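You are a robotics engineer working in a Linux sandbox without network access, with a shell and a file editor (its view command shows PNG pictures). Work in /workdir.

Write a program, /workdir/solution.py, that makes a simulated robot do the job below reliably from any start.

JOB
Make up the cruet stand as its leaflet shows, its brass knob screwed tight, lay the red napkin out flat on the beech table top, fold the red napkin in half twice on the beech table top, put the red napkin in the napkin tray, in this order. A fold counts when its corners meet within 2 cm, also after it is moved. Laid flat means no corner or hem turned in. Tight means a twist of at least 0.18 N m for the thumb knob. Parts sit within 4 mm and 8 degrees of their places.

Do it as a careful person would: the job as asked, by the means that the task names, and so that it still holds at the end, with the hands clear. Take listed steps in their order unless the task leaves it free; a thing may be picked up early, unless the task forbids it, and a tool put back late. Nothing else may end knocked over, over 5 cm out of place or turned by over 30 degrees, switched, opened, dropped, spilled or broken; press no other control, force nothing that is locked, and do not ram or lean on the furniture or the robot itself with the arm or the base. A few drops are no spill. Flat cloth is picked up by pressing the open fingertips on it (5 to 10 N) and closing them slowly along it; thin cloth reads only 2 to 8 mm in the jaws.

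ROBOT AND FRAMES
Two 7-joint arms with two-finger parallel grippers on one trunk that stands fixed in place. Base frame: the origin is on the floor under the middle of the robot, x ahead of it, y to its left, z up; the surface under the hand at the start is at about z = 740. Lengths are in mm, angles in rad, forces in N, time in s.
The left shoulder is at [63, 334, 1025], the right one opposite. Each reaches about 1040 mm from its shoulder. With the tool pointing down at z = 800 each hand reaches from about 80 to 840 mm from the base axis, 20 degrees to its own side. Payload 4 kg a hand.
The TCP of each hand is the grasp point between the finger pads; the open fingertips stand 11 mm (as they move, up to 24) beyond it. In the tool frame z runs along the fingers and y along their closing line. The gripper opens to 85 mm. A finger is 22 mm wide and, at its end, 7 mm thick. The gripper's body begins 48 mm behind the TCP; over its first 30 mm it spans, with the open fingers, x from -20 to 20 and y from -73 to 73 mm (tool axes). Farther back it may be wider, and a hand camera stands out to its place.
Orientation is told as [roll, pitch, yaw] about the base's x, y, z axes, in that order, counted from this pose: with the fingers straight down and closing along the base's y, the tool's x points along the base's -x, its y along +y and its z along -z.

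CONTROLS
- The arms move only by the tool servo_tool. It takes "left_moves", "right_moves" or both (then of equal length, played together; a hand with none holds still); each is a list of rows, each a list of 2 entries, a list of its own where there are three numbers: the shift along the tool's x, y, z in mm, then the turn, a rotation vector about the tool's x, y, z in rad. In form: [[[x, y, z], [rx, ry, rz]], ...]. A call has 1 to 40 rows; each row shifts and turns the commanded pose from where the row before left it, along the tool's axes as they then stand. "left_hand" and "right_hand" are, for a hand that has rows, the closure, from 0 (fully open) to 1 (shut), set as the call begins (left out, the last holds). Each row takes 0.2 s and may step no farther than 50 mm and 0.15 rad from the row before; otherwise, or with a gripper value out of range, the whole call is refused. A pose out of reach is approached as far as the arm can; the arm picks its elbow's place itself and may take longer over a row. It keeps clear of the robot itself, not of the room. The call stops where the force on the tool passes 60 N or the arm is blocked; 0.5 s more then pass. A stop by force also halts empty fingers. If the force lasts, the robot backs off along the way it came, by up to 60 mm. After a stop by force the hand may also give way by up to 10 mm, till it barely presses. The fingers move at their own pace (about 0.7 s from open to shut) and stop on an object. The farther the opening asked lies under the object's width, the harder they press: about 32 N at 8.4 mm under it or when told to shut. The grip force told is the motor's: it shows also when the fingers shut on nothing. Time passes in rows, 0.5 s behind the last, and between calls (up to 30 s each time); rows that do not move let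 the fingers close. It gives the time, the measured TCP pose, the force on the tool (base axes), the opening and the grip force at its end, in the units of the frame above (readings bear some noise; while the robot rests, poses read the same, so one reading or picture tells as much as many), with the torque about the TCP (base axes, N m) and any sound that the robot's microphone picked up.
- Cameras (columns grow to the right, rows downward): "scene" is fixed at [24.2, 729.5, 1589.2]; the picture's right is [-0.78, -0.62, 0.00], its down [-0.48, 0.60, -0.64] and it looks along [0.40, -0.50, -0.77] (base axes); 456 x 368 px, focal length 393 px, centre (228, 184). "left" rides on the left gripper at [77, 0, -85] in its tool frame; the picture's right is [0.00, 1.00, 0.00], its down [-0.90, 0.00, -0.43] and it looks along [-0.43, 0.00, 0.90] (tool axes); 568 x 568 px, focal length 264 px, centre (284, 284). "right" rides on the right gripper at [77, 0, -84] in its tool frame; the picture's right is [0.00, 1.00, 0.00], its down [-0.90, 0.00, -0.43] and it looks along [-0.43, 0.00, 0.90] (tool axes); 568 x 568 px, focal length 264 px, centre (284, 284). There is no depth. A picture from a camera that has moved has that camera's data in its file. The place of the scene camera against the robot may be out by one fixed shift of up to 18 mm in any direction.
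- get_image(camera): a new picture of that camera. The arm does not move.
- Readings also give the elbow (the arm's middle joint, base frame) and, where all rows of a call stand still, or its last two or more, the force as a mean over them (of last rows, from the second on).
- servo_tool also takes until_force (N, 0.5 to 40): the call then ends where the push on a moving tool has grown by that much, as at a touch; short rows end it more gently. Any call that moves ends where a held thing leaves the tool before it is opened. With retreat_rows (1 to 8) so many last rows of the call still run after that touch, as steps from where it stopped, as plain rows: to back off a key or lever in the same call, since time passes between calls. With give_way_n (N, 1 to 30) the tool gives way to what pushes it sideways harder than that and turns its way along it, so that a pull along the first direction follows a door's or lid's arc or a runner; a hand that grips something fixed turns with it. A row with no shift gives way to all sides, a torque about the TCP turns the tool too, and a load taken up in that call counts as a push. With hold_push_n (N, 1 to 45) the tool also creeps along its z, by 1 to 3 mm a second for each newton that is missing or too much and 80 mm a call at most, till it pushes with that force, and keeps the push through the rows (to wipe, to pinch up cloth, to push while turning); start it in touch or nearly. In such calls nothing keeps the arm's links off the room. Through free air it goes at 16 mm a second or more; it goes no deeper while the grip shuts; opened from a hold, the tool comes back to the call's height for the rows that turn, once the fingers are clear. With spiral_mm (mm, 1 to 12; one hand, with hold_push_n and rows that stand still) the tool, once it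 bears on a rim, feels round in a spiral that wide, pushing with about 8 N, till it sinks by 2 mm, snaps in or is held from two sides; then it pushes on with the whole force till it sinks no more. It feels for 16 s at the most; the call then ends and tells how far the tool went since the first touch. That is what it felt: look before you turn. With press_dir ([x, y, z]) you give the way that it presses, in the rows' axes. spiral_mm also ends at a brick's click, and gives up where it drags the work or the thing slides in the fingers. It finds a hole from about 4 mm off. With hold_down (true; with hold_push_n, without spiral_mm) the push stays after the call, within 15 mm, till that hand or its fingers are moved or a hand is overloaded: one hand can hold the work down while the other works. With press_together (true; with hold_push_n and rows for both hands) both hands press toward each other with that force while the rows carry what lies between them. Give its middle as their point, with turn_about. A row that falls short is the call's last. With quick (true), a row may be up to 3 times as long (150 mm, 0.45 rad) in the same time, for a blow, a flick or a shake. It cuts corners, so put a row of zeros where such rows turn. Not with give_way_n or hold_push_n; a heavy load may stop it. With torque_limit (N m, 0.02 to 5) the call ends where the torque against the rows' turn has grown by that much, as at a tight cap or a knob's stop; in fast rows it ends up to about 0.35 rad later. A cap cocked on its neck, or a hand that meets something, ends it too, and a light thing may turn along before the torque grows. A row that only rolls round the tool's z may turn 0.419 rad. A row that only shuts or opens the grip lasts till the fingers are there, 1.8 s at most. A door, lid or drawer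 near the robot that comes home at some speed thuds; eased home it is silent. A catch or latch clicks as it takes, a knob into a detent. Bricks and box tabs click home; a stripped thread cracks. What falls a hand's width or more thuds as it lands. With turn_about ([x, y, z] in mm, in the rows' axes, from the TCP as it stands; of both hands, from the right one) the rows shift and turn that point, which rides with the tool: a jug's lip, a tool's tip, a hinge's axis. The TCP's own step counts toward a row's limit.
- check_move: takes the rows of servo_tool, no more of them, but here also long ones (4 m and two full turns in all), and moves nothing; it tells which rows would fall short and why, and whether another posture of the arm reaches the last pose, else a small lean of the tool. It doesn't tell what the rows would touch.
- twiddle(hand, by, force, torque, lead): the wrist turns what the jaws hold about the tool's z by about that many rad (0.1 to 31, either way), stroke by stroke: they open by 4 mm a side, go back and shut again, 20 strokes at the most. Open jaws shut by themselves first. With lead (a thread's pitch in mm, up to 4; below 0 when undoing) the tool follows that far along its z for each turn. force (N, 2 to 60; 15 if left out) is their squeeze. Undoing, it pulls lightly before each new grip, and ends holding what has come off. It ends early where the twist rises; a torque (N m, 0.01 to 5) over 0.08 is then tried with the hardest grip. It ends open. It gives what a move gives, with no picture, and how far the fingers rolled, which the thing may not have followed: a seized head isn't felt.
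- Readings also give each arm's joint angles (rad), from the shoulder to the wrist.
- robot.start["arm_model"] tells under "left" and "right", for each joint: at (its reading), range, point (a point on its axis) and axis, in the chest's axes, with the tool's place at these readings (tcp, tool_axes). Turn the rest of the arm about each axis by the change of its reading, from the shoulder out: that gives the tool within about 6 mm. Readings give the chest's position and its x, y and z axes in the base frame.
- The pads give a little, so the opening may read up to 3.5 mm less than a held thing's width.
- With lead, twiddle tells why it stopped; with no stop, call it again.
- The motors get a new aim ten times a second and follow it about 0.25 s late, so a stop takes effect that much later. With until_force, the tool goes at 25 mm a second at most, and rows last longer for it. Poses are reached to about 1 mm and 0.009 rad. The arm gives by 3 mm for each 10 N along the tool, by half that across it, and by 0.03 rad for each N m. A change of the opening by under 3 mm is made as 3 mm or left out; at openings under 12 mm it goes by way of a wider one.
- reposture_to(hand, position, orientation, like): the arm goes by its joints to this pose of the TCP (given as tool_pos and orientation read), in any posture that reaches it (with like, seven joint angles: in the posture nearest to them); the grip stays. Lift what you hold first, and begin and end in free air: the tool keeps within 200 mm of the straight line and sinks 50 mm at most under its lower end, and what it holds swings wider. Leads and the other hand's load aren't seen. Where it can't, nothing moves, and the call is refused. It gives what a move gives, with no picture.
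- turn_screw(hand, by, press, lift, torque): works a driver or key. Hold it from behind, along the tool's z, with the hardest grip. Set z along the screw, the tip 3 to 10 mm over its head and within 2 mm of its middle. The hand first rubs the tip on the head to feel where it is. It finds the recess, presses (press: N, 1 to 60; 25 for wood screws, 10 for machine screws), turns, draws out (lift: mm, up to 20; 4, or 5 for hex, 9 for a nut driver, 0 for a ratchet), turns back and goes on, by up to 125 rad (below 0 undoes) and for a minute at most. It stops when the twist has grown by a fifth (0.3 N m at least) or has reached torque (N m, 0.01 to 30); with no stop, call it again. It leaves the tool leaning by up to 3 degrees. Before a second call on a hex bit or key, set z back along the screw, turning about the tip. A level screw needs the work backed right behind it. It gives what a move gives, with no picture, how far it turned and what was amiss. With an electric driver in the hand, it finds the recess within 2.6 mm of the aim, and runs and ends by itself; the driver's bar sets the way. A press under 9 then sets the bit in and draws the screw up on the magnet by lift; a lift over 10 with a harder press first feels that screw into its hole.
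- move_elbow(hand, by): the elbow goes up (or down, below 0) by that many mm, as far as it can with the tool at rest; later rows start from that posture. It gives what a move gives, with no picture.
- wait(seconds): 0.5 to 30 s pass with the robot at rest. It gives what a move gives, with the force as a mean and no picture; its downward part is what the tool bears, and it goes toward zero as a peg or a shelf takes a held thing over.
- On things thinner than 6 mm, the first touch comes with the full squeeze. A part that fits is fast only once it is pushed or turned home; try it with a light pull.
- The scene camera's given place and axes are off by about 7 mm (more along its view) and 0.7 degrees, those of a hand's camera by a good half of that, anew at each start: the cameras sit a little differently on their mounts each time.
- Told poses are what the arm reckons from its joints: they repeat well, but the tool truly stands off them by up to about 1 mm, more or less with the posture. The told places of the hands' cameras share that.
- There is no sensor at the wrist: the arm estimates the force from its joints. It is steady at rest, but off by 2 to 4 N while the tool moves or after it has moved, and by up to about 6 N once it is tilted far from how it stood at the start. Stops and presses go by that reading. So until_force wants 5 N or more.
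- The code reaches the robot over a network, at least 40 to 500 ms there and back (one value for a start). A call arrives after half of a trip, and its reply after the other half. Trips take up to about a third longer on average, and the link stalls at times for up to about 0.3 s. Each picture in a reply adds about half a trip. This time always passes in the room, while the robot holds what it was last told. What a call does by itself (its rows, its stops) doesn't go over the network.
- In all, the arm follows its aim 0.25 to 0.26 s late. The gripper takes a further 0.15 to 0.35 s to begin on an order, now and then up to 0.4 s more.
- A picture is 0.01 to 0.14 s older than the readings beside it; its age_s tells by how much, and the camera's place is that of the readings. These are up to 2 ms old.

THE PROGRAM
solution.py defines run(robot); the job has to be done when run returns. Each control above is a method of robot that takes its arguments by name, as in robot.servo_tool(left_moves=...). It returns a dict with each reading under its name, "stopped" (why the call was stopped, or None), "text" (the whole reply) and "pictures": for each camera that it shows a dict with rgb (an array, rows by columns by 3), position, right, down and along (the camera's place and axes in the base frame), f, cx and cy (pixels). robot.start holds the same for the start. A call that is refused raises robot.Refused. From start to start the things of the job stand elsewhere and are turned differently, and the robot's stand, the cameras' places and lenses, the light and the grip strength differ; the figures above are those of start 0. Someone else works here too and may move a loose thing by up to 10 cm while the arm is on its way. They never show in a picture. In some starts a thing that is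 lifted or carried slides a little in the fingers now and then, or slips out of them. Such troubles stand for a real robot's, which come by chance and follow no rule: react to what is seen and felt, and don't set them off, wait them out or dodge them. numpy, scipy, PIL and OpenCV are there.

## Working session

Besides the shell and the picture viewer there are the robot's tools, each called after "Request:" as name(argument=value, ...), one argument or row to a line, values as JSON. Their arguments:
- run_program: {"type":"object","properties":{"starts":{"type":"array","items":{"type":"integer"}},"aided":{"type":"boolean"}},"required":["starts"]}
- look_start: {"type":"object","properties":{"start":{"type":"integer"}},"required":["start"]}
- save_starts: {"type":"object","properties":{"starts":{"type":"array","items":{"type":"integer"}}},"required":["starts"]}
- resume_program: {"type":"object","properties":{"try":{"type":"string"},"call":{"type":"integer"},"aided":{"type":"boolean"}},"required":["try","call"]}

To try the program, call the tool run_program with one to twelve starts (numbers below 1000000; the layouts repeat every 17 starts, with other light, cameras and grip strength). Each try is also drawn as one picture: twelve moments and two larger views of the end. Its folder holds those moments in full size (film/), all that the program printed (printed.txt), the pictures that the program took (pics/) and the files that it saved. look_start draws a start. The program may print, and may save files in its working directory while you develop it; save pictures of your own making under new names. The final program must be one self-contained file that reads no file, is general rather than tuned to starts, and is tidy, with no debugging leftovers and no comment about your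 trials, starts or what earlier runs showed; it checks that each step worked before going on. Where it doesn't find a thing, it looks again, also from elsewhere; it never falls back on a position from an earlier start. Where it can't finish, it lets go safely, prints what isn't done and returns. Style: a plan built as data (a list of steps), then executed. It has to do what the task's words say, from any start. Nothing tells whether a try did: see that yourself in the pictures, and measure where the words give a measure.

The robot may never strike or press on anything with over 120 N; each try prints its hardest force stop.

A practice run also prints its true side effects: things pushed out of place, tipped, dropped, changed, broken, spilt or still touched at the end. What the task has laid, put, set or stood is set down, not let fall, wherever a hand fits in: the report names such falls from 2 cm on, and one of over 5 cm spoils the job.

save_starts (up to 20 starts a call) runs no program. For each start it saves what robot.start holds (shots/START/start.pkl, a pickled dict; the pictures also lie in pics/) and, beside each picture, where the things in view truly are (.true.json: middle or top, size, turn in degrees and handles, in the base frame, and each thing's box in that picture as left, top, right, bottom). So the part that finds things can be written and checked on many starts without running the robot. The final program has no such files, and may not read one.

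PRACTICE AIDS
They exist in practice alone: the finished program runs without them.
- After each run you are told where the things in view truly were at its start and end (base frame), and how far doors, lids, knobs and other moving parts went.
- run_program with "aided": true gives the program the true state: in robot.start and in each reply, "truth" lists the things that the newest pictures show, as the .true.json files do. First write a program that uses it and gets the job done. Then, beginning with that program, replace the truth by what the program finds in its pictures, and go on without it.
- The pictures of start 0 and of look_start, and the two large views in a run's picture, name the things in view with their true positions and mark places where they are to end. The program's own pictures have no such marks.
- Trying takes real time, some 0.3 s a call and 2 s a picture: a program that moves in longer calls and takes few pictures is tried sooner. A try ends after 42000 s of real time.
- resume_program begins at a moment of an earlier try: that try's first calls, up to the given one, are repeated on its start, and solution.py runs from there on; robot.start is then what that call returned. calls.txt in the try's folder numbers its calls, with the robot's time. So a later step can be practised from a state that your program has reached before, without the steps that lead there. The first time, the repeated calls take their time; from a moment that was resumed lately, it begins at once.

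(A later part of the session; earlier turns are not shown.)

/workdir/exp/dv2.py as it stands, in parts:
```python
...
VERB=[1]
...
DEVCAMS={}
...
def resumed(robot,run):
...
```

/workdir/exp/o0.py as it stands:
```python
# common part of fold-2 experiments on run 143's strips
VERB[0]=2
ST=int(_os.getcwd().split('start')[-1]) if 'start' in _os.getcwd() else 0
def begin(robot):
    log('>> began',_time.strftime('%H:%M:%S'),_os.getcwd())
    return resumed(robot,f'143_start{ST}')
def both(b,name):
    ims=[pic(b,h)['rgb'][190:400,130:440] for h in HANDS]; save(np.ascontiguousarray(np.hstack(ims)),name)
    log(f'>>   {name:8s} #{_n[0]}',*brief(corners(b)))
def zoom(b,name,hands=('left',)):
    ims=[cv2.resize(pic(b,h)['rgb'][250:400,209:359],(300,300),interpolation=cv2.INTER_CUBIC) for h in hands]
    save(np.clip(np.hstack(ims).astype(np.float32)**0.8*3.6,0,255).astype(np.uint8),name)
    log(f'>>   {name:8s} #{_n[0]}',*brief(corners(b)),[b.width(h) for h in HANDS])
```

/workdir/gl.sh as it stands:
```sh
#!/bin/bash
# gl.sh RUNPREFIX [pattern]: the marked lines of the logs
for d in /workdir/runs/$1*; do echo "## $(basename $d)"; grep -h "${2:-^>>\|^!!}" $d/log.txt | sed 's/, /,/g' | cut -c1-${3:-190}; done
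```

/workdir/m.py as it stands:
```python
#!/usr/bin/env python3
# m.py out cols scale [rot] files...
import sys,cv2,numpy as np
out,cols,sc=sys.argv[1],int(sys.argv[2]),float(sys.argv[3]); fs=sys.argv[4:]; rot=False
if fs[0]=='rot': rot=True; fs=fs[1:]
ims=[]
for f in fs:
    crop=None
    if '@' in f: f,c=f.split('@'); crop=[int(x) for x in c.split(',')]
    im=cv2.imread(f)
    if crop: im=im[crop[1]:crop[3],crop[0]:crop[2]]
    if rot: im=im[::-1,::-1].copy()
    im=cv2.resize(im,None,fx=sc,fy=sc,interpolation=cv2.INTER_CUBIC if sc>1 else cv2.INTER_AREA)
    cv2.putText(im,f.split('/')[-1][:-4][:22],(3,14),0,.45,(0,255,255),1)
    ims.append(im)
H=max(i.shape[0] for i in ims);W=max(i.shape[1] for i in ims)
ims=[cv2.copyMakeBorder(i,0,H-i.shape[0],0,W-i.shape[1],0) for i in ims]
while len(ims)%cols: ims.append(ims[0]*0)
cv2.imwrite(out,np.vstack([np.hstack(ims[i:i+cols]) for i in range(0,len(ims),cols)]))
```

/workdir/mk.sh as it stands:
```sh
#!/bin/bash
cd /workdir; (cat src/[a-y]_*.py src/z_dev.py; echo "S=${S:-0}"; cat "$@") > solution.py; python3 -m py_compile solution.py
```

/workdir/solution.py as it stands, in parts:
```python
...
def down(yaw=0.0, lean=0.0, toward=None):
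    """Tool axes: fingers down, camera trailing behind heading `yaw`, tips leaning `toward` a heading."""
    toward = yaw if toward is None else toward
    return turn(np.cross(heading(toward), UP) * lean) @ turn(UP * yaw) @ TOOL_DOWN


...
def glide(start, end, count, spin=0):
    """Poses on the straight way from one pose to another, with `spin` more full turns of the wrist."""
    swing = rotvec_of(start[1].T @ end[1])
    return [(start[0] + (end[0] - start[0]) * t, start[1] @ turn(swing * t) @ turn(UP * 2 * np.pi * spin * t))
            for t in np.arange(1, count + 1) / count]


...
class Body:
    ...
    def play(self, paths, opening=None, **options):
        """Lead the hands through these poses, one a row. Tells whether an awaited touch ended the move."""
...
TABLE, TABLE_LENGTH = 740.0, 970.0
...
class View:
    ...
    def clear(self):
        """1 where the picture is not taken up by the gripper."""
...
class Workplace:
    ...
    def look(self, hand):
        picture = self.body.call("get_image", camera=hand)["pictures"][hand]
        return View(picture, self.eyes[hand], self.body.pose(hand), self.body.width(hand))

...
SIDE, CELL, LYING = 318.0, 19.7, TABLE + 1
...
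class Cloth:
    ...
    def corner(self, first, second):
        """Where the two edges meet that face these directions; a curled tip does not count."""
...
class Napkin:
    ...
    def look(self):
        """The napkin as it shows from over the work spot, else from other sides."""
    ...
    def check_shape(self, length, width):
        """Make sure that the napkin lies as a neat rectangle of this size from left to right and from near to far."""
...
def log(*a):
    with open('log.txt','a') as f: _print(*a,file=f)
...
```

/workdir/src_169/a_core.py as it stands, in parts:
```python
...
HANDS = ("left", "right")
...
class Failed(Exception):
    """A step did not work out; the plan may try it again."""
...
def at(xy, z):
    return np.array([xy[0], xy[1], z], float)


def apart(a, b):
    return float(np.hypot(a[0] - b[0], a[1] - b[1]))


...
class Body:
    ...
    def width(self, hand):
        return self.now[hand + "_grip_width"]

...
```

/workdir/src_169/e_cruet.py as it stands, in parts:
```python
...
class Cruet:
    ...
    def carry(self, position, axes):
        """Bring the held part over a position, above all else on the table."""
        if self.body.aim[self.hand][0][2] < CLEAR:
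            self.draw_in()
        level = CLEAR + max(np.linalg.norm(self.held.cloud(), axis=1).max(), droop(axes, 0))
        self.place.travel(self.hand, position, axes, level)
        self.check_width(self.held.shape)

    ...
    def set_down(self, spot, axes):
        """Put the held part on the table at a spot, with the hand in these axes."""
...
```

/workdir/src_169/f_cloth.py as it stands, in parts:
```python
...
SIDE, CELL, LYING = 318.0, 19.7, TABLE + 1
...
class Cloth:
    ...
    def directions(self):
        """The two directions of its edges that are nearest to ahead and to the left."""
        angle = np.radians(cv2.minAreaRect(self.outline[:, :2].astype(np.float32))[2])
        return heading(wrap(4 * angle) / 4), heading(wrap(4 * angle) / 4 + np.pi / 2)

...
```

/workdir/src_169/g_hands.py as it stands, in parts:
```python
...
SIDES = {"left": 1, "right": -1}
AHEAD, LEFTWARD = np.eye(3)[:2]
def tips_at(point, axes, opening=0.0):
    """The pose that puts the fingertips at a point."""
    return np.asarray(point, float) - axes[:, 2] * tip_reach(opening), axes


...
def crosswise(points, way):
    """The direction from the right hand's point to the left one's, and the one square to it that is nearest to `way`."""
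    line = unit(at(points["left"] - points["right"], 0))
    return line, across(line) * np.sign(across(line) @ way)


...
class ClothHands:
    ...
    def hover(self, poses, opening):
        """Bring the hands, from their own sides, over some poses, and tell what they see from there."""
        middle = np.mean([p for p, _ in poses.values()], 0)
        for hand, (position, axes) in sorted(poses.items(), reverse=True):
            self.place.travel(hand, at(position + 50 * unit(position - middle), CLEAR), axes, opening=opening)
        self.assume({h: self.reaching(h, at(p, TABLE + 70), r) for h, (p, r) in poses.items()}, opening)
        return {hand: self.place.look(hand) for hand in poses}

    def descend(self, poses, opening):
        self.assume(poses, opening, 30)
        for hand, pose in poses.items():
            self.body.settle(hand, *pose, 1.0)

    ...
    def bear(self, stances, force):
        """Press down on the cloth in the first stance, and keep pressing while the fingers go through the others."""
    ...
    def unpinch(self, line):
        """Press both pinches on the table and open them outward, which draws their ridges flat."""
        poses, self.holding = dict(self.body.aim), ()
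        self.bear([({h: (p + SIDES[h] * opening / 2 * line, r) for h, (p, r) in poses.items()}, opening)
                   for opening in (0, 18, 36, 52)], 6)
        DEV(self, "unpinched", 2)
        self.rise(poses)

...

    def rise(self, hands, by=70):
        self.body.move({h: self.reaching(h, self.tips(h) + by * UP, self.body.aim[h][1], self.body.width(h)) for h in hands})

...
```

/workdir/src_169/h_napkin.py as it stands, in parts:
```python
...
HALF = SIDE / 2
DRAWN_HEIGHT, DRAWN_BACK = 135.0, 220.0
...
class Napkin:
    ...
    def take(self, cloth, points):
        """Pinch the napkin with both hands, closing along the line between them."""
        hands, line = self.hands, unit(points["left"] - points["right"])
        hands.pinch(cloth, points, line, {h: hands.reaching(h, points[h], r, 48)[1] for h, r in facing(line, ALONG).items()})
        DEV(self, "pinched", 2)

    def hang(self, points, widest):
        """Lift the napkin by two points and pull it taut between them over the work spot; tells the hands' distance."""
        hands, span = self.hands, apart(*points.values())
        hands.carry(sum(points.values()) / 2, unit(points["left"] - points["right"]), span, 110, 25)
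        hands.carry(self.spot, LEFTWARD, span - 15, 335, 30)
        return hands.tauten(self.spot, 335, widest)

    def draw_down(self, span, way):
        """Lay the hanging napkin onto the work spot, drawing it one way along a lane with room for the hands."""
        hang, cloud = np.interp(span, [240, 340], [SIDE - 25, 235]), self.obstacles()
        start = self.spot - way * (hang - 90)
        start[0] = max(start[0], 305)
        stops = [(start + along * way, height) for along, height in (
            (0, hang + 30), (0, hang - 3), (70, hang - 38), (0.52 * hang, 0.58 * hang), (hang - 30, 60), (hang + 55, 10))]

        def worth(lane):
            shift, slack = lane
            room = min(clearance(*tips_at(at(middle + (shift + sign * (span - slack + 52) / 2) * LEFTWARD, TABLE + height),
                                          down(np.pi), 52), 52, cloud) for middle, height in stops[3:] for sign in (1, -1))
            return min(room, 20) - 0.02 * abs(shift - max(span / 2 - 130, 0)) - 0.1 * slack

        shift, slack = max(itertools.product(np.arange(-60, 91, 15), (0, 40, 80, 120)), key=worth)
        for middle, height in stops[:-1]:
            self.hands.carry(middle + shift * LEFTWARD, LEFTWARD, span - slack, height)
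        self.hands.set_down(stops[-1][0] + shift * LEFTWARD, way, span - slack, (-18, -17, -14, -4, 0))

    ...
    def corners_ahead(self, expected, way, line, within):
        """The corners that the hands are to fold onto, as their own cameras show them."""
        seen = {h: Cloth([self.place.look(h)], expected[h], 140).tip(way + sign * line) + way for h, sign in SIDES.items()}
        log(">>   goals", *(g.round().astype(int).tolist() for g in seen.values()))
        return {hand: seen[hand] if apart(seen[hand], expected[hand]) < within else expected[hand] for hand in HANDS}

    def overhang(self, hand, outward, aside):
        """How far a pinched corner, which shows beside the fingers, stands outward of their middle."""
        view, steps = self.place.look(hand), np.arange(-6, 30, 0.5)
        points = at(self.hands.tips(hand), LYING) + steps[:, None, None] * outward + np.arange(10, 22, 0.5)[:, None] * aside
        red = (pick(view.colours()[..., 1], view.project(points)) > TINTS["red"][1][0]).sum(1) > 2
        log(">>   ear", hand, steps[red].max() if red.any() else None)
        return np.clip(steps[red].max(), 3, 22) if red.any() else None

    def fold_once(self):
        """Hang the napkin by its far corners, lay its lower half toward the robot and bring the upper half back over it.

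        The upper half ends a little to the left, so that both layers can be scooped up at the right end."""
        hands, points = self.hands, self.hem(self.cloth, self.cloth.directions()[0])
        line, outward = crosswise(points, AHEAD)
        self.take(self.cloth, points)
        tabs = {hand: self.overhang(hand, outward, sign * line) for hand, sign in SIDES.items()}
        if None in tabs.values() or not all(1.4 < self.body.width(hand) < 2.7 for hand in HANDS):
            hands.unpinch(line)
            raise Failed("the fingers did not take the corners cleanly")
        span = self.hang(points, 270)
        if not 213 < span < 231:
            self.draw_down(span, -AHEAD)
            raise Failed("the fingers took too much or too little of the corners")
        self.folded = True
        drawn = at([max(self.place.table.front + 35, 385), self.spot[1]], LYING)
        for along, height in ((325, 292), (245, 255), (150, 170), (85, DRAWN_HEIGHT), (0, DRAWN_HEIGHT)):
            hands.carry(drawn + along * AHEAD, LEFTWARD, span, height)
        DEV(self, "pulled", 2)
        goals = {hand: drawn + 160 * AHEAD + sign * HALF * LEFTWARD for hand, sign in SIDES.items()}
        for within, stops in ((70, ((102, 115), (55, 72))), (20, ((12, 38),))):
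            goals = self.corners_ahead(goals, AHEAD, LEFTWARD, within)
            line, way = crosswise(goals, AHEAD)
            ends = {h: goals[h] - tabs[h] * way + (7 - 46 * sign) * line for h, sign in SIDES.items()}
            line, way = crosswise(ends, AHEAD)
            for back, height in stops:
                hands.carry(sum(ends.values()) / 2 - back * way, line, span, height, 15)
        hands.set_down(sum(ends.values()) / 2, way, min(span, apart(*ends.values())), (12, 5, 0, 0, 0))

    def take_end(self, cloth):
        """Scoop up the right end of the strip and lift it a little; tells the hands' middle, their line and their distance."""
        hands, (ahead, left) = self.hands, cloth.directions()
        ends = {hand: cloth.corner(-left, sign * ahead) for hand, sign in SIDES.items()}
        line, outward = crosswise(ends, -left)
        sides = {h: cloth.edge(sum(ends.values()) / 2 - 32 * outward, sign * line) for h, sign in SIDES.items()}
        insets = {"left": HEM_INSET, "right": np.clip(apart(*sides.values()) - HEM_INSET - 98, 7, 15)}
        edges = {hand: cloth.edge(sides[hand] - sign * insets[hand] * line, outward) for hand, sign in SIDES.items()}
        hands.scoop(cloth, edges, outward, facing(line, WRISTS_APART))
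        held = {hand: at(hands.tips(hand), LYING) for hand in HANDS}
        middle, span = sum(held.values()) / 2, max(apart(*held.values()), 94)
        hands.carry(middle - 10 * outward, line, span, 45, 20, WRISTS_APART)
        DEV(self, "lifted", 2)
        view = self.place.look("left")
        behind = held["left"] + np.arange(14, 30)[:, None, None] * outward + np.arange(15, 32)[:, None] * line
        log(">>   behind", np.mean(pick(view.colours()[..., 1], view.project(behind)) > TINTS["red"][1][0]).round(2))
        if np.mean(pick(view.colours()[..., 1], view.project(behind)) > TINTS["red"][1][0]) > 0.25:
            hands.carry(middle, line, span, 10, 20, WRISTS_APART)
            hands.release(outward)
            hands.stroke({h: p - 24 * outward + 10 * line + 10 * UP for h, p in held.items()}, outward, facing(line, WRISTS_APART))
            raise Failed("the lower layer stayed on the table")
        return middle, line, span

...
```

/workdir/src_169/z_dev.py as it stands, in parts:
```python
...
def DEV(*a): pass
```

Request:
resume_program(
  try="158_start78",
  call=531,
  aided=true,
)

```text
start 78: the program crashed; ended at 1326 s after 74 calls; force stops 0; side effects: none; picture: runs/170_start78/film.png
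truly, at the start (base frame, mm): cruet stand middle [633.0, 317.0, 803.0], turned -4.0 degrees; handle post middle [464.0, 329.0, 796.0], turned -92.0 degrees; salt shaker middle [339.0, 191.0, 778.0], turned -53.0 degrees; pepper shaker middle [556.0, 151.0, 778.0], turned -170.0 degrees; sesame oil cruet middle [529.0, 69.0, 784.0], turned -12.0 degrees; rice vinegar cruet middle [448.0, 1.0, 784.0], turned 9.0 degrees; thumb knob middle [353.0, 390.0, 751.0], turned -68.0 degrees; red napkin middle [722.0, -320.0, 770.0], its own corners [[682.0, -197.0, 759.0], [629.0, -376.0, 756.0], [782.0, -439.0, 757.0], [809.0, -262.0, 757.0]], 32% lying open; beech table top top [648.0, -50.0, 740.0], turned -90.0 degrees; napkin tray top [458.0, -370.0, 745.0], turned -90.0 degrees; peg board middle [434.0, 330.0, 755.0], turned -92.0 degrees; napkin tray middle [458.0, -370.0, 754.0], turned -90.0 degrees; leaflet middle [869.0, 173.0, 873.0], turned -87.0 degrees
truly, at the end (base frame, mm): cruet stand middle [633.0, 317.0, 803.0], turned -4.0 degrees; handle post middle [632.0, 317.0, 810.0], turned -90.0 degrees; salt shaker middle [591.0, 280.0, 790.0], turned -15.0 degrees; pepper shaker middle [669.0, 275.0, 790.0], turned -35.0 degrees; sesame oil cruet middle [595.0, 359.0, 796.0], turned -79.0 degrees; rice vinegar cruet middle [674.0, 354.0, 796.0], turned -133.0 degrees; thumb knob middle [633.0, 317.0, 865.0], turned 38.0 degrees; red napkin middle [598.0, 44.0, 744.0], its own corners [[664.0, -120.0, 741.0], [679.0, -98.0, 741.0], [679.0, 190.0, 746.0], [674.0, 158.0, 741.0]], 50% lying open; beech table top top [648.0, -50.0, 740.0], turned -90.0 degrees; napkin tray top [458.0, -370.0, 745.0], turned -90.0 degrees; leaflet middle [869.0, 173.0, 873.0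], turned -87.0 degrees; linen basket middle [720.0, -321.0, 758.0], turned -100.0 degrees; peg board middle [434.0, 330.0, 755.0], turned -92.0 degrees; napkin tray middle [458.0, -370.0, 754.0], turned -90.0 degrees
Traceback (most recent call last):
  File "solution.py", line 2505, in run
    nk.fold_once(); nk.check_shape(SIDE,HALF)
    ~~~~~~~~~~~~^^
  File "solution.py", line 2167, in fold_once
    raise Failed("the fingers did not take the corners cleanly")
<run_path>.Failed: the fingers did not take the corners cleanly
```

```bash
cd /workdir && cat > sub.py <<'E'
import os as _o
def sub(path, old, new, n=1):
    path=_o.path.join('/workdir',path)
    s=open(path).read(); assert s.count(old)>=1,(path,old); open(path,'w').write(s.replace(old,new,n))

def between(path,a,b,new):
    path=_o.path.join('/workdir',path)
    s=open(path).read(); i=s.index(a); j=s.index(b,i) if b else len(s); open(path,'w').write(s[:i]+new+s[j:])
E
./gl.sh 170; python3 - <<'E'
exec(open('/workdir/sub.py').read())
P='/workdir/src/h_napkin.py'
sub(P,'''        stops = [(start + along * way, height) for along, height in (
            (0, hang + 30), (0, hang - 3), (70, hang - 38), (0.52 * hang, 0.58 * hang), (hang - 30, 60), (hang + 55, 10))]
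''','''        profile = (0, hang + 30), (0, hang - 3), (70, hang - 38), (0.52 * hang, 0.58 * hang), (hang - 30, 60), (hang + 55, 10)
        if way[0] > 0 and span < 260:
            start[0] = self.place.table.front - 35
            profile = (0, hang + 30), (0, 215), (100, 190), (200, 140), (300, 60), (370, 10)
        stops = [(start + along * way, height) for along, height in profile]
''')
between(P,'    def fold_once(self):','    def take_end','''    def fold_once(self):
        """Hang the napkin by its near corners, draw its lower half onto the table over the edge and bring the upper half back."""
        hands, points, way = self.hands, self.hem(self.cloth, -self.cloth.directions()[0]), -AHEAD
        line, outward = crosswise(points, way)
        self.take(self.cloth, points)
        tabs = {hand: self.overhang(hand, outward, sign * line) for hand, sign in SIDES.items()}
        if None in tabs.values() or not all(1.4 < self.body.width(hand) < 2.7 for hand in HANDS):
            hands.unpinch(line)
            raise Failed("the fingers did not take the corners cleanly")
        span = self.hang(points, 270)
        if not 213 < span < 231:
            self.draw_down(span, way)
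            raise Failed("the fingers took too much or too little of the corners")
        self.folded = True
        hem = at([self.place.table.front + 12, self.spot[1]], LYING)
        for along, height in ((-45, 320), (-45, 215), (40, 170), (90, DRAWN_HEIGHT), (160, DRAWN_HEIGHT)):
            hands.carry(hem + along * AHEAD, LEFTWARD, span, height)
        DEV(self, "pulled", 2)
        goals = {hand: hem + sign * HALF * LEFTWARD for hand, sign in SIDES.items()}
        for within, stops in ((70, ((102, 115), (55, 72))), (20, ((12, 38),))):
            goals = self.corners_ahead(goals, -AHEAD, LEFTWARD, within)
            line, way = crosswise(goals, way)
            ends = {h: goals[h] - tabs[h] * way - 46 * sign * line for h, sign in SIDES.items()}
            line, way = crosswise(ends, way)
            for back, height in stops:
                hands.carry(sum(ends.values()) / 2 - back * way, line, span, height, 15)
        hands.set_down(sum(ends.values()) / 2, way, min(span, apart(*ends.values())), (12, 5, 0, 0, 0))

''')
E
grep -n "^#[56]\|^#7" runs/170_start78/log.txt | tail -14 | cut -c1-210; grep -E "^>> (look|==|strip)|taut|pinched" runs/158_start78/log.txt | cut -c1-150 | sed -n 8,18p
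```

```text
## 170_start78
>> began 22:29:29
>>   missed left
>>   pinched  #22 32 [539,134,752] [7,1,14] 01 [555,-117,741] [-3,14,8] tips [([533,133,751],3.0),([545,-103,742],2.7)]
>>   taut232  #27 32 [485,147,1074] [7,0,14] 01 [488,-95,1061] [-2,8,19] tips [([479,146,1074],3.0),([479,-86,1074],2.7)]
>>   laid     #38 32 [659,143,745] [7,0,14] 01 [663,-98,741] [-2,14,9] tips [([652,143,744],3.0),([653,-84,744],2.7)]
>>   unpinched #43 32 [662,162,741] [10,2,14] 01 [659,-132,741] [0,11,0] tips [([653,168,740],52.8),([652,-109,742],52.4)]
>> look call 53 t 1290.1 open 0.48 area 0.442 32 [665,162,741] [10,2,14] 01 [659,-131,741] [0,12,0]
>>   pinched  #66 32 [668,142,741] [10,-10,12] 01 [662,-105,741] [-1,13,4] tips [([663,121,740],1.9),([653,-90,743],3.0)]
>>   ear left 9.0
>>   ear right 8.0
>>   unpinched #73 32 [665,151,740] [15,32,10] 01 [660,-136,741] [1,14,0] tips [([664,146,740],52.4),([652,-117,742],52.8)]
68:#61 1306.8 servo L1 [662.4, 126.5, 769.7] [-0.0, 0.0, 3.09] q[1.1, -0.5, 1.1, 0.0] F[0, 1, -2] w48.3 g0.1  [2s] 
69:#62 1309.0 servo L7 [663.4, 126.5, 760.6] [0.0, 0.0, 3.1] q[1.1, -0.6, 1.1, 0.0] F[-2, 1, 7] w48.6 g1.1 R7 [653.6, -96.0, 762.3] [-0.0, 0.0, 3.1] q[1.1, -0.2, 1.0, -0.3] F[-1, -1, 7] w48.3 g0.6  [8s] 
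70:#63 1311.6 servo L7 [663.7, 121.7, 763.6] [0.0, 0.0, 3.09] q[1.1, -0.6, 1.1, 0.0] F[1, -4, 7] w4.9 g6.2 R7 [653.1, -91.4, 765.8] [-0.01, 0.0, 3.1] q[1.0, -0.2, 1.0, -0.3] F[0, 4, 8] w4.6 g7.1  [13s] 
71:#64 1314.1 servo L1 [663.4, 121.7, 764.3] [0.01, 0.0, 3.09] q[1.1, -0.6, 1.1, 0.0] F[0, -1, -1] w7.2 g0.0 R1 [652.7, -90.6, 766.4] [-0.01, 0.0, 3.1] q[1.1, -0.2, 1.0, -0.3] F[0, 0, 0] w6.5 g0.4  [13s] 
72:#65 1315.4 servo L1 [663.4, 121.5, 764.4] [0.01, 0.0, 3.09] q[1.1, -0.6, 1.1, 0.0] F[0, -2, -1] w1.9 g20.2 R1 [652.6, -90.4, 766.5] [-0.01, 0.0, 3.1] q[1.1, -0.2, 1.0, -0.3] F[0, 1, 0] w3.0 g27.8  [8s] 
73:#66   pic left [[662.0, -105.0, 741.0], [661.0, -92.0, 745.0], [678.0, 132.0, 753.0], [668.0, 142.0, 741.0]] 0.46
75:#67   pic left [[662.0, -105.0, 741.0], [661.0, -92.0, 745.0], [678.0, 132.0, 753.0], [668.0, 142.0, 741.0]] 0.46
77:#68   pic right [[662.0, -105.0, 741.0], [661.0, -92.0, 745.0], [678.0, 132.0, 753.0], [668.0, 142.0, 741.0]] 0.46
79:#69 1318.7 servo L7 [664.3, 120.8, 763.5] [-0.0, -0.0, 3.09] q[1.0, -0.5, 1.1, 0.0] F[0, 1, 6] w1.9 g20.6 R7 [653.6, -90.3, 765.8] [0.0, 0.0, 3.09] q[1.0, -0.2, 1.1, -0.3] F[-2, 0, 6] w3.0 g28.0  [16s] 
80:#70 1320.5 servo L3 [664.9, 128.5, 763.6] [0.01, 0.01, 3.09] q[1.1, -0.6, 1.1, 0.0] F[0, -2, 6] w18.2 g0.6 R3 [653.1, -100.3, 766.0] [-0.0, 0.0, 3.1] q[1.1, -0.2, 1.0, -0.3] F[1, 0, 3] w18.2 g0.0  [12s] 
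81:#71 1321.9 servo L3 [664.5, 141.8, 762.2] [0.0, 0.0, 3.1] q[1.1, -0.5, 1.1, 0.1] F[-2, -2, 5] w36.5 g0.4 R3 [652.1, -107.8, 764.3] [-0.01, 0.01, 3.1] q[1.1, -0.2, 1.0, -0.3] F[2, 2, 5] w36.9 g1.6  [7s] 
82:#72 1323.9 servo L3 [663.7, 146.1, 760.2] [0.01, 0.01, 3.09] q[1.1, -0.5, 1.1, 0.1] F[0, -3, 2] w52.4 g0.1 R3 [651.5, -117.1, 761.8] [-0.01, 0.0, 3.1] q[1.1, -0.2, 1.0, -0.3] F[1, 4, 4] w52.8 g2.5  [10s] 
83:#73   pic scene [[660.0, -136.0, 741.0], [661.0, -122.0, 741.0], [680.0, 183.0, 750.0], [665.0, 151.0, 740.0]] 0.5
85:#74 1325.4 servo L2 [662.9, 149.0, 827.1] [0.0, -0.0, 3.1] q[1.1, -0.5, 1.2, 0.0] F[1, 1, -2] w51.7 g0.1 R2 [650.9, -120.0, 829.1] [-0.0, 0.0, 3.1] q[1.1, -0.2, 1.1, -0.3] F[1, 0, -1] w52.1 g0.2  [5s] 
>>   pinched  #413 [[357, 208, 756], [411, -46, 741], [398, -133, 741], [556, 46, 741]] tips [([534, 44, 740], 1.9), ([390, -128, 743], 1.9)]
>>   taut227  #418 [[445, 141, 823], [467, -134, 883], [495, -88, 1061], [497, 155, 1064]] tips [([481, 145, 1077], 1.9), ([478, -82, 1071], 1.9)]
>>   unpinched #433 [[365, 145, 748], [468, -122, 741], [666, -83, 740], [669, 196, 740]] tips [([653, 166, 740], 52.1), ([653, -104, 742], 53.2)]
>> look call 441 t 1053.7 open 0.88 area 0.855 [[365, 145, 748], [468, -122, 741], [666, -83, 741], [670, 191, 742]]
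>>   pinched  #453 [[393, 151, 740], [466, -124, 741], [670, -84, 741], [648, 185, 741]] tips [([633, 174, 740], 1.9), ([407, 142, 741], 1.9)]
>>   taut231  #458 [[469, -89, 1061], [494, -106, 821], [505, 171, 806], [470, 153, 1060]] tips [([480, 146, 1075], 1.9), ([478, -85, 1075], 1.9)]
>>   unpinched #473 [[321, -124, 741], [627, -126, 741], [637, 180, 753], [326, 187, 743]] tips [([335, 168, 741], 52.8), ([334, -108, 742], 52.8)]
>> look call 479 t 1126.1 open 0.96 area 0.932 [[321, -125, 741], [627, -126, 741], [637, 180, 753], [326, 187, 743]]
>> == flat: True call 479 real 28 min
>>   pinched  #492 [[321, -124, 741], [628, -100, 741], [639, 159, 741], [326, 187, 743]] tips [([630, 145, 740], 1.9), ([620, -84, 742], 1.9)]
>>   taut230  #499 [[444, -140, 806], [490, -83, 1057], [488, 160, 1065], [453, 171, 807]] tips [([480, 146, 1074], 1.9), ([482, -84, 1074], 1.9)]
```

```bash
cd /workdir && python3 - <<'E'
exec(open('/workdir/sub.py').read())
sub('src/g_hands.py','''    def rise(self, hands, by=70):''','''    def slide(self, points, goals):
        """Press the shut fingertips on the folded cloth at {hand: point} and slide it, whole, till they are at their goals."""
        poses = {hand: tips_at(at(point, TABLE + 12), down(np.pi)) for hand, point in points.items()}
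        self.hover(poses, 0)
        self.descend(poses, 0)
        self.bear([(poses, 0)], 5)
        count = int(max(apart(points[hand], goals[hand]) for hand in points) / 10) + 1
        self.body.play({h: glide(self.body.aim[h], (at(goals[h], self.body.aim[h][0][2]), axes), count)
                        for h, (_, axes) in poses.items()}, hold_push_n=4)
        self.rise(poses)

    def rise(self, hands, by=70):''')
E
cat > exp/e1.py <<'E'
def run(robot):
    nk,b=resumed(robot,f'169_start{ST}'); log('>> began',_time.strftime('%H:%M:%S'),nk.place.table.front); hs=nk.hands
    VERB[0]=2; DEVCAMS.clear(); DEVCAMS.update(pulled='lr',pinched='l')
    cl=nk.look()
    ov=nk.overhang; nk.overhang=lambda *a:ov(*a) or 12
    nk.fold_once(); nk.check_shape(SIDE,HALF); cl=nk.cloth; a,l=cl.directions(); front=nk.place.table.front
    c={h:cl.corner(-a,s*l) for h,s in SIDES.items()}; pts={h:c[h]+48*a-s*55*l for h,s in SIDES.items()}
    hs.slide(pts,{h:pts[h]+(front-30-c[h][0])*AHEAD for h in HANDS}); both(b,'slid')
    nk.check_shape(SIDE,HALF)
E
./mk.sh exp/dv2.py exp/o0.py exp/e1.py; grep -c "def slide" solution.py
```

```text
1
```

Request:
resume_program(
  try="169_start91",
  call=338,
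  aided=true,
)

```text
start 91: the program ran to its end; ended at 975 s after 72 calls; force stops 0; side effects: none; picture: runs/171_start91/film.png
truly, at the start (base frame, mm): cruet stand middle [614.0, 238.0, 803.0], turned -89.0 degrees; handle post middle [415.0, 352.0, 796.0], turned -95.0 degrees; salt shaker middle [335.0, 126.0, 778.0], turned -148.0 degrees; pepper shaker middle [453.0, 258.0, 778.0], turned 80.0 degrees; sesame oil cruet middle [471.0, 168.0, 784.0], turned 32.0 degrees; rice vinegar cruet middle [530.0, 38.0, 784.0], turned -152.0 degrees; thumb knob middle [401.0, 398.0, 751.0], turned -5.0 degrees; red napkin middle [812.0, -315.0, 770.0], its own corners [[823.0, -186.0, 759.0], [705.0, -331.0, 756.0], [821.0, -448.0, 757.0], [915.0, -295.0, 757.0]], 32% lying open; beech table top top [648.0, -50.0, 740.0], turned -90.0 degrees; napkin tray top [458.0, -370.0, 745.0], turned -90.0 degrees; napkin tray middle [458.0, -370.0, 754.0], turned -90.0 degrees; peg board middle [385.0, 355.0, 755.0], turned -95.0 degrees; linen basket middle [810.0, -315.0, 758.0], turned -123.0 degrees
truly, at the end (base frame, mm): cruet stand middle [612.0, 343.0, 803.0], turned -81.0 degrees; handle post middle [612.0, 344.0, 810.0], turned -82.0 degrees; salt shaker middle [566.0, 375.0, 790.0], turned 138.0 degrees; pepper shaker middle [579.0, 298.0, 790.0], turned 134.0 degrees; sesame oil cruet middle [644.0, 388.0, 796.0], turned -94.0 degrees; rice vinegar cruet middle [657.0, 310.0, 796.0], turned -8.0 degrees; thumb knob middle [612.0, 343.0, 865.0], turned 70.0 degrees; red napkin middle [378.0, 29.0, 744.0], its own corners [[325.0, 208.0, 741.0], [361.0, 189.0, 744.0], [281.0, -117.0, 741.0], [271.0, -106.0, 737.0]], 51%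 lying open; beech table top top [648.0, -50.0, 740.0], turned -90.0 degrees; peg board middle [385.0, 355.0, 755.0], turned -95.0 degrees
```

```bash
cd /workdir; ./gl.sh 171; python3 m.py v/a.png 3 1 runs/171_start91/s[0-9]*.png
```

```text
## 171_start91
>> began 22:56:04 300.0
>>   pinched  #15 [[706,162,741],[413,187,740],[355,-66,741],[662,-145,741]] tips [([419,171,742],2.1),([366,-54,742],2.1)]
>>   ear left -1.0
>>   ear right 0.0
>>   taut232  #22 [[501,197,808],[471,147,1057],[471,-94,1058],[512,-109,799]] tips [([481,146,1074],2.1),([480,-86,1071],2.1)]
>>   pulled   #29 [[306,200,744],[461,143,858],[463,-91,862],[299,-108,742]] tips [([472,142,876],2.1),([472,-82,875],2.1)]
>>   goals [372,191,741] [407,-101,741]
>>   goals [372,193,741] [341,-108,741]
>>   laid     #42 01 [318,202,742] [39,-45,0] 32 [297,-109,742] [15,19,0] tips [([365,142,745],2.1),([324,-79,744],2.1)]
>>   unpinched #47 01 [322,206,741] [38,-15,3] 32 [297,-112,741] [12,-11,1] tips [([370,168,743],52.0),([319,-104,742],53.1)]
>> strip call 53 t 937.4 open 0.5 area 0.472 01 [322,206,741] [38,-15,3] 32 [297,-111,741] [12,-11,1]
>>   size [331. 170.] 0.94
>>   slid     #66 01 [325,208,741] [36,-19,3] 32 [271,-106,737] [10,-11,4]
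>> strip call 72 t 974.7 open 0.51 area 0.473 01 [325,208,741] [36,-19,3] 32 [271,-106,737] [10,-11,4]
>>   size [331. 170.] 0.95
```

View /workdir/v/a.png

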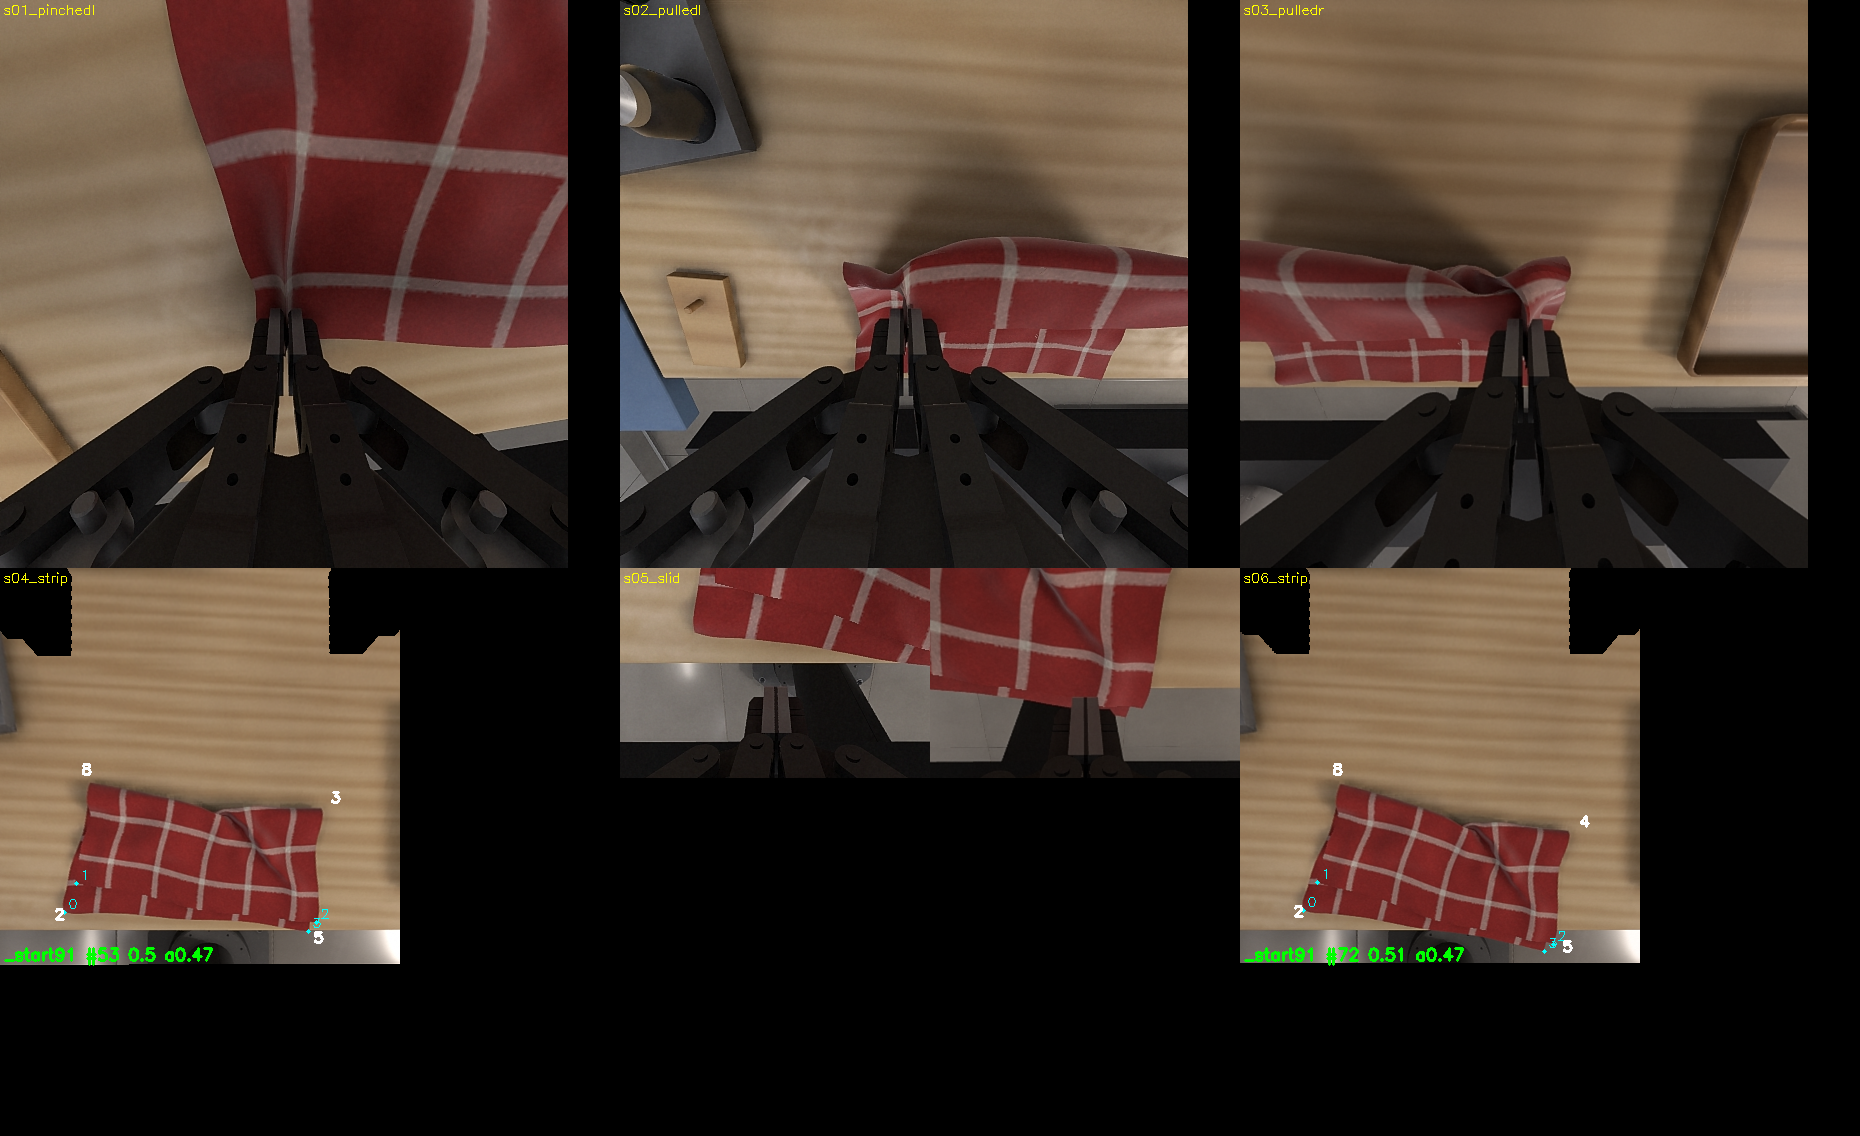

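```bash
cd /workdir && grep -E "^#(5[7-9]|6[0-5]) " runs/171_start91/log.txt | sed 's/, /,/g' | cut -c1-230; grep -n "class Table" -A42 src/*.py | cut -d- -f3- | cut -c1-170; grep -n "^def clearance" -A22 src/*.py | cut -d- -f3- | cut -c1-170; sed -n '/^TINTS/,/^}/p' src/b_vision.py | head -20; grep -n "def mean_tint" -A8 src/*.py | cut -d- -f3-
```

```text
#57   pic left [[322.0,206.0,741.0],[360.0,191.0,744.0],[309.0,-122.0,742.0],[297.0,-111.0,741.0]] 0.5
#58   pic right [[322.0,206.0,741.0],[360.0,191.0,744.0],[309.0,-122.0,742.0],[297.0,-111.0,741.0]] 0.5
#59 951.9 servo L2 [362.4,149.2,774.7] [0.0,0.0,-3.14] q[2.2,0.5,0.4,-1.0] F[0,0,1] w0.0 g15.1 R2 [349.0,-73.6,776.8] [0.0,-0.0,3.14] q[2.0,-0.0,0.5,-0.7] F[-1,0,-2] w0.0 g21.1  [2s] 
#60 953.0 servo L1 [362.4,149.0,775.6] [0.0,0.0,-3.14] q[2.2,0.5,0.4,-1.0] F[1,-1,0] w0.0 g15.2  [1s] 
#61 954.1 servo R1 [349.2,-74.6,776.4] [0.0,-0.0,3.14] q[2.1,-0.0,0.5,-0.7] F[0,0,-2] w0.0 g20.6  [1s] 
#62 956.2 servo L7 [362.9,149.5,769.2] [0.0,0.0,-3.14] q[2.2,0.5,0.4,-1.0] F[0,-1,2] w0.0 g14.9 R7 [349.3,-73.9,765.4] [0.0,-0.0,-3.14] q[2.1,-0.0,0.4,-0.7] F[-2,-2,7] w0.0 g21.2  [7s] 
#63 958.3 servo L6 [310.9,148.6,766.1] [0.0,0.0,-3.14] q[2.3,0.5,0.3,-1.1] F[1,-1,2] w0.0 g15.1 R6 [325.8,-72.6,765.4] [0.0,0.0,3.14] q[2.1,-0.0,0.4,-0.7] F[1,0,4] w0.0 g20.8  [10s] 
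#64 959.5 servo L2 [311.1,149.4,836.5] [0.0,0.01,-3.14] q[2.2,0.4,0.6,-1.0] F[0,-1,1] w0.0 g14.6 R2 [325.6,-72.4,833.4] [0.0,0.0,-3.14] q[2.1,-0.0,0.6,-0.7] F[-1,0,-1] w0.0 g20.8  [4s] 
#65   pic left [[325.0,208.0,741.0],[361.0,189.0,744.0],[281.0,-117.0,741.0],[271.0,-106.0,737.0]] 0.51
src/c_things.py:357:class Table:
    """The beech top: its front and left edges, where it is bare, and where the leaflet stands on it."""

    CELL = 5.0
    XS, YS = np.arange(150, 1150, CELL), np.arange(-750, 900, CELL)

    def __init__(self, views, stand):
        self.plane = mesh(self.XS, self.YS, TABLE)
        beech = np.max([view.tint_at("beech", self.plane) for view in views], 0) > 0.2
        labels, _ = ndimage.label(ndimage.binary_opening(beech, iterations=2))
        self.bare = labels == np.bincount(labels.ravel())[1:].argmax() + 1
        self.front = self.XS[np.argmax(self.bare.sum(1) > 60)]
        self.left = self.YS[::-1][np.argmax(self.bare.sum(0)[::-1] > 30)]
        x, y = self.plane[..., 0], self.plane[..., 1]
        back = ~self.bare & (x > self.front + 380) & (y < self.left - 10) & (y > self.left - 560)
        back &= stand.outside_by(self.plane) > 8
        labels, count = ndimage.label(ndimage.binary_opening(back, np.ones((13, 13))))
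        sheet = labels == np.bincount(labels.ravel())[1:].argmax() + 1
        self.leaflet_foot = x[sheet].min()
        across = y[sheet & (x < self.leaflet_foot + 60)]
        self.leaflet_span = across.min(), across.max()

    def leaflet_cloud(self):
        face = mesh(np.arange(0, 100, 3.0), np.arange(self.leaflet_span[0] - 5, self.leaflet_span[1] + 15, 10), 0)
        face[..., 2] = 2.7 * face[..., 0]
        return face.reshape(-1, 3) + [self.leaflet_foot, 0, TABLE]

    def may_bear(self, points):
        """Where a loose part can rest: on the beech top or the table beside it, off the leaflet and the basket."""
        x, y = points[..., 0], points[..., 1]
        behind = (x > self.leaflet_foot + 10) & (y > self.leaflet_span[0])
        behind |= (x > self.front + 240) & (y < self.left - 550)
        return (x > self.front - 3) & (x < self.front + 600) & (y < self.left + 200) & (y > self.left - 680) & ~behind
src/b_vision.py:58:def clearance(position, axes, opening, cloud):
    """The least distance between the gripper in this pose and a cloud of points."""
    boxes, local = hand_boxes(opening), (cloud - position) @ axes
    gaps = np.maximum(np.maximum(boxes[:, :1] - local, local - boxes[:, 1:]), 0)
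    return float(np.linalg.norm(gaps, axis=2).min())


def droop(axes, opening):
    """How far the gripper's lowest corner hangs under the TCP."""
    return float(-(hand_boxes(opening) * axes[2]).min(1).sum(1).min())


class Eye:
    """What has been learnt about a hand camera: how it sits on its mount and how it renders beech."""

    def __init__(self):
        self.mount = np.zeros(6)
        self.beech = None


class View:
    """One picture from a hand camera."""

TINTS = {
    "beech": ((-0.9, 0.6), (-0.07, 0.075), (-0.10, 0.11)),
    "blue": ((-1.0, 0.3), (-0.50, -0.25), (-0.65, -0.37)),
    "grey": ((-0.9, 0.1), (-0.23, -0.07), (-0.37, -0.15)),
    "white": ((-0.7, ENDLESS), (-0.22, -0.02), (-0.33, -0.09)),
    "steel": ((-0.7, ENDLESS), (-0.24, -0.04), (-0.36, -0.12)),
    "black": ((-ENDLESS, -0.5), (-0.35, 0.075), (-0.50, 0.12)),
    "yellow": ((-1.7, ENDLESS), (-0.04, 0.40), (0.25, ENDLESS)),
    "green": ((-2.0, 0.2), (-ENDLESS, -0.12), (-0.08, 0.45)),
    "brown": ((-1.4, -0.2), (0.06, 0.30), (-0.08, 0.32)),
    "tray": ((-1.5, -0.05), (0.055, 0.26), (-0.06, 0.30)),
    "red": ((-ENDLESS, ENDLESS), (0.36, ENDLESS), (-0.50, -0.02)),
    "hole": ((-ENDLESS, -1.15), (-ENDLESS, ENDLESS), (-ENDLESS, ENDLESS)),
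}
src/b_vision.py:146:def mean_tint(views, name, points):
    seen = sum(view.sees(points) for view in views)
    return sum(view.tint_at(name, points) for view in views) / np.maximum(seen, 1.0)


def right_of(pixels, ahead):
    along = ahead - pixels
    along /= np.maximum(np.linalg.norm(along, axis=-1, keepdims=True), 1e-9)
    return np.stack([-along[..., 1], along[..., 0]], -1)
```

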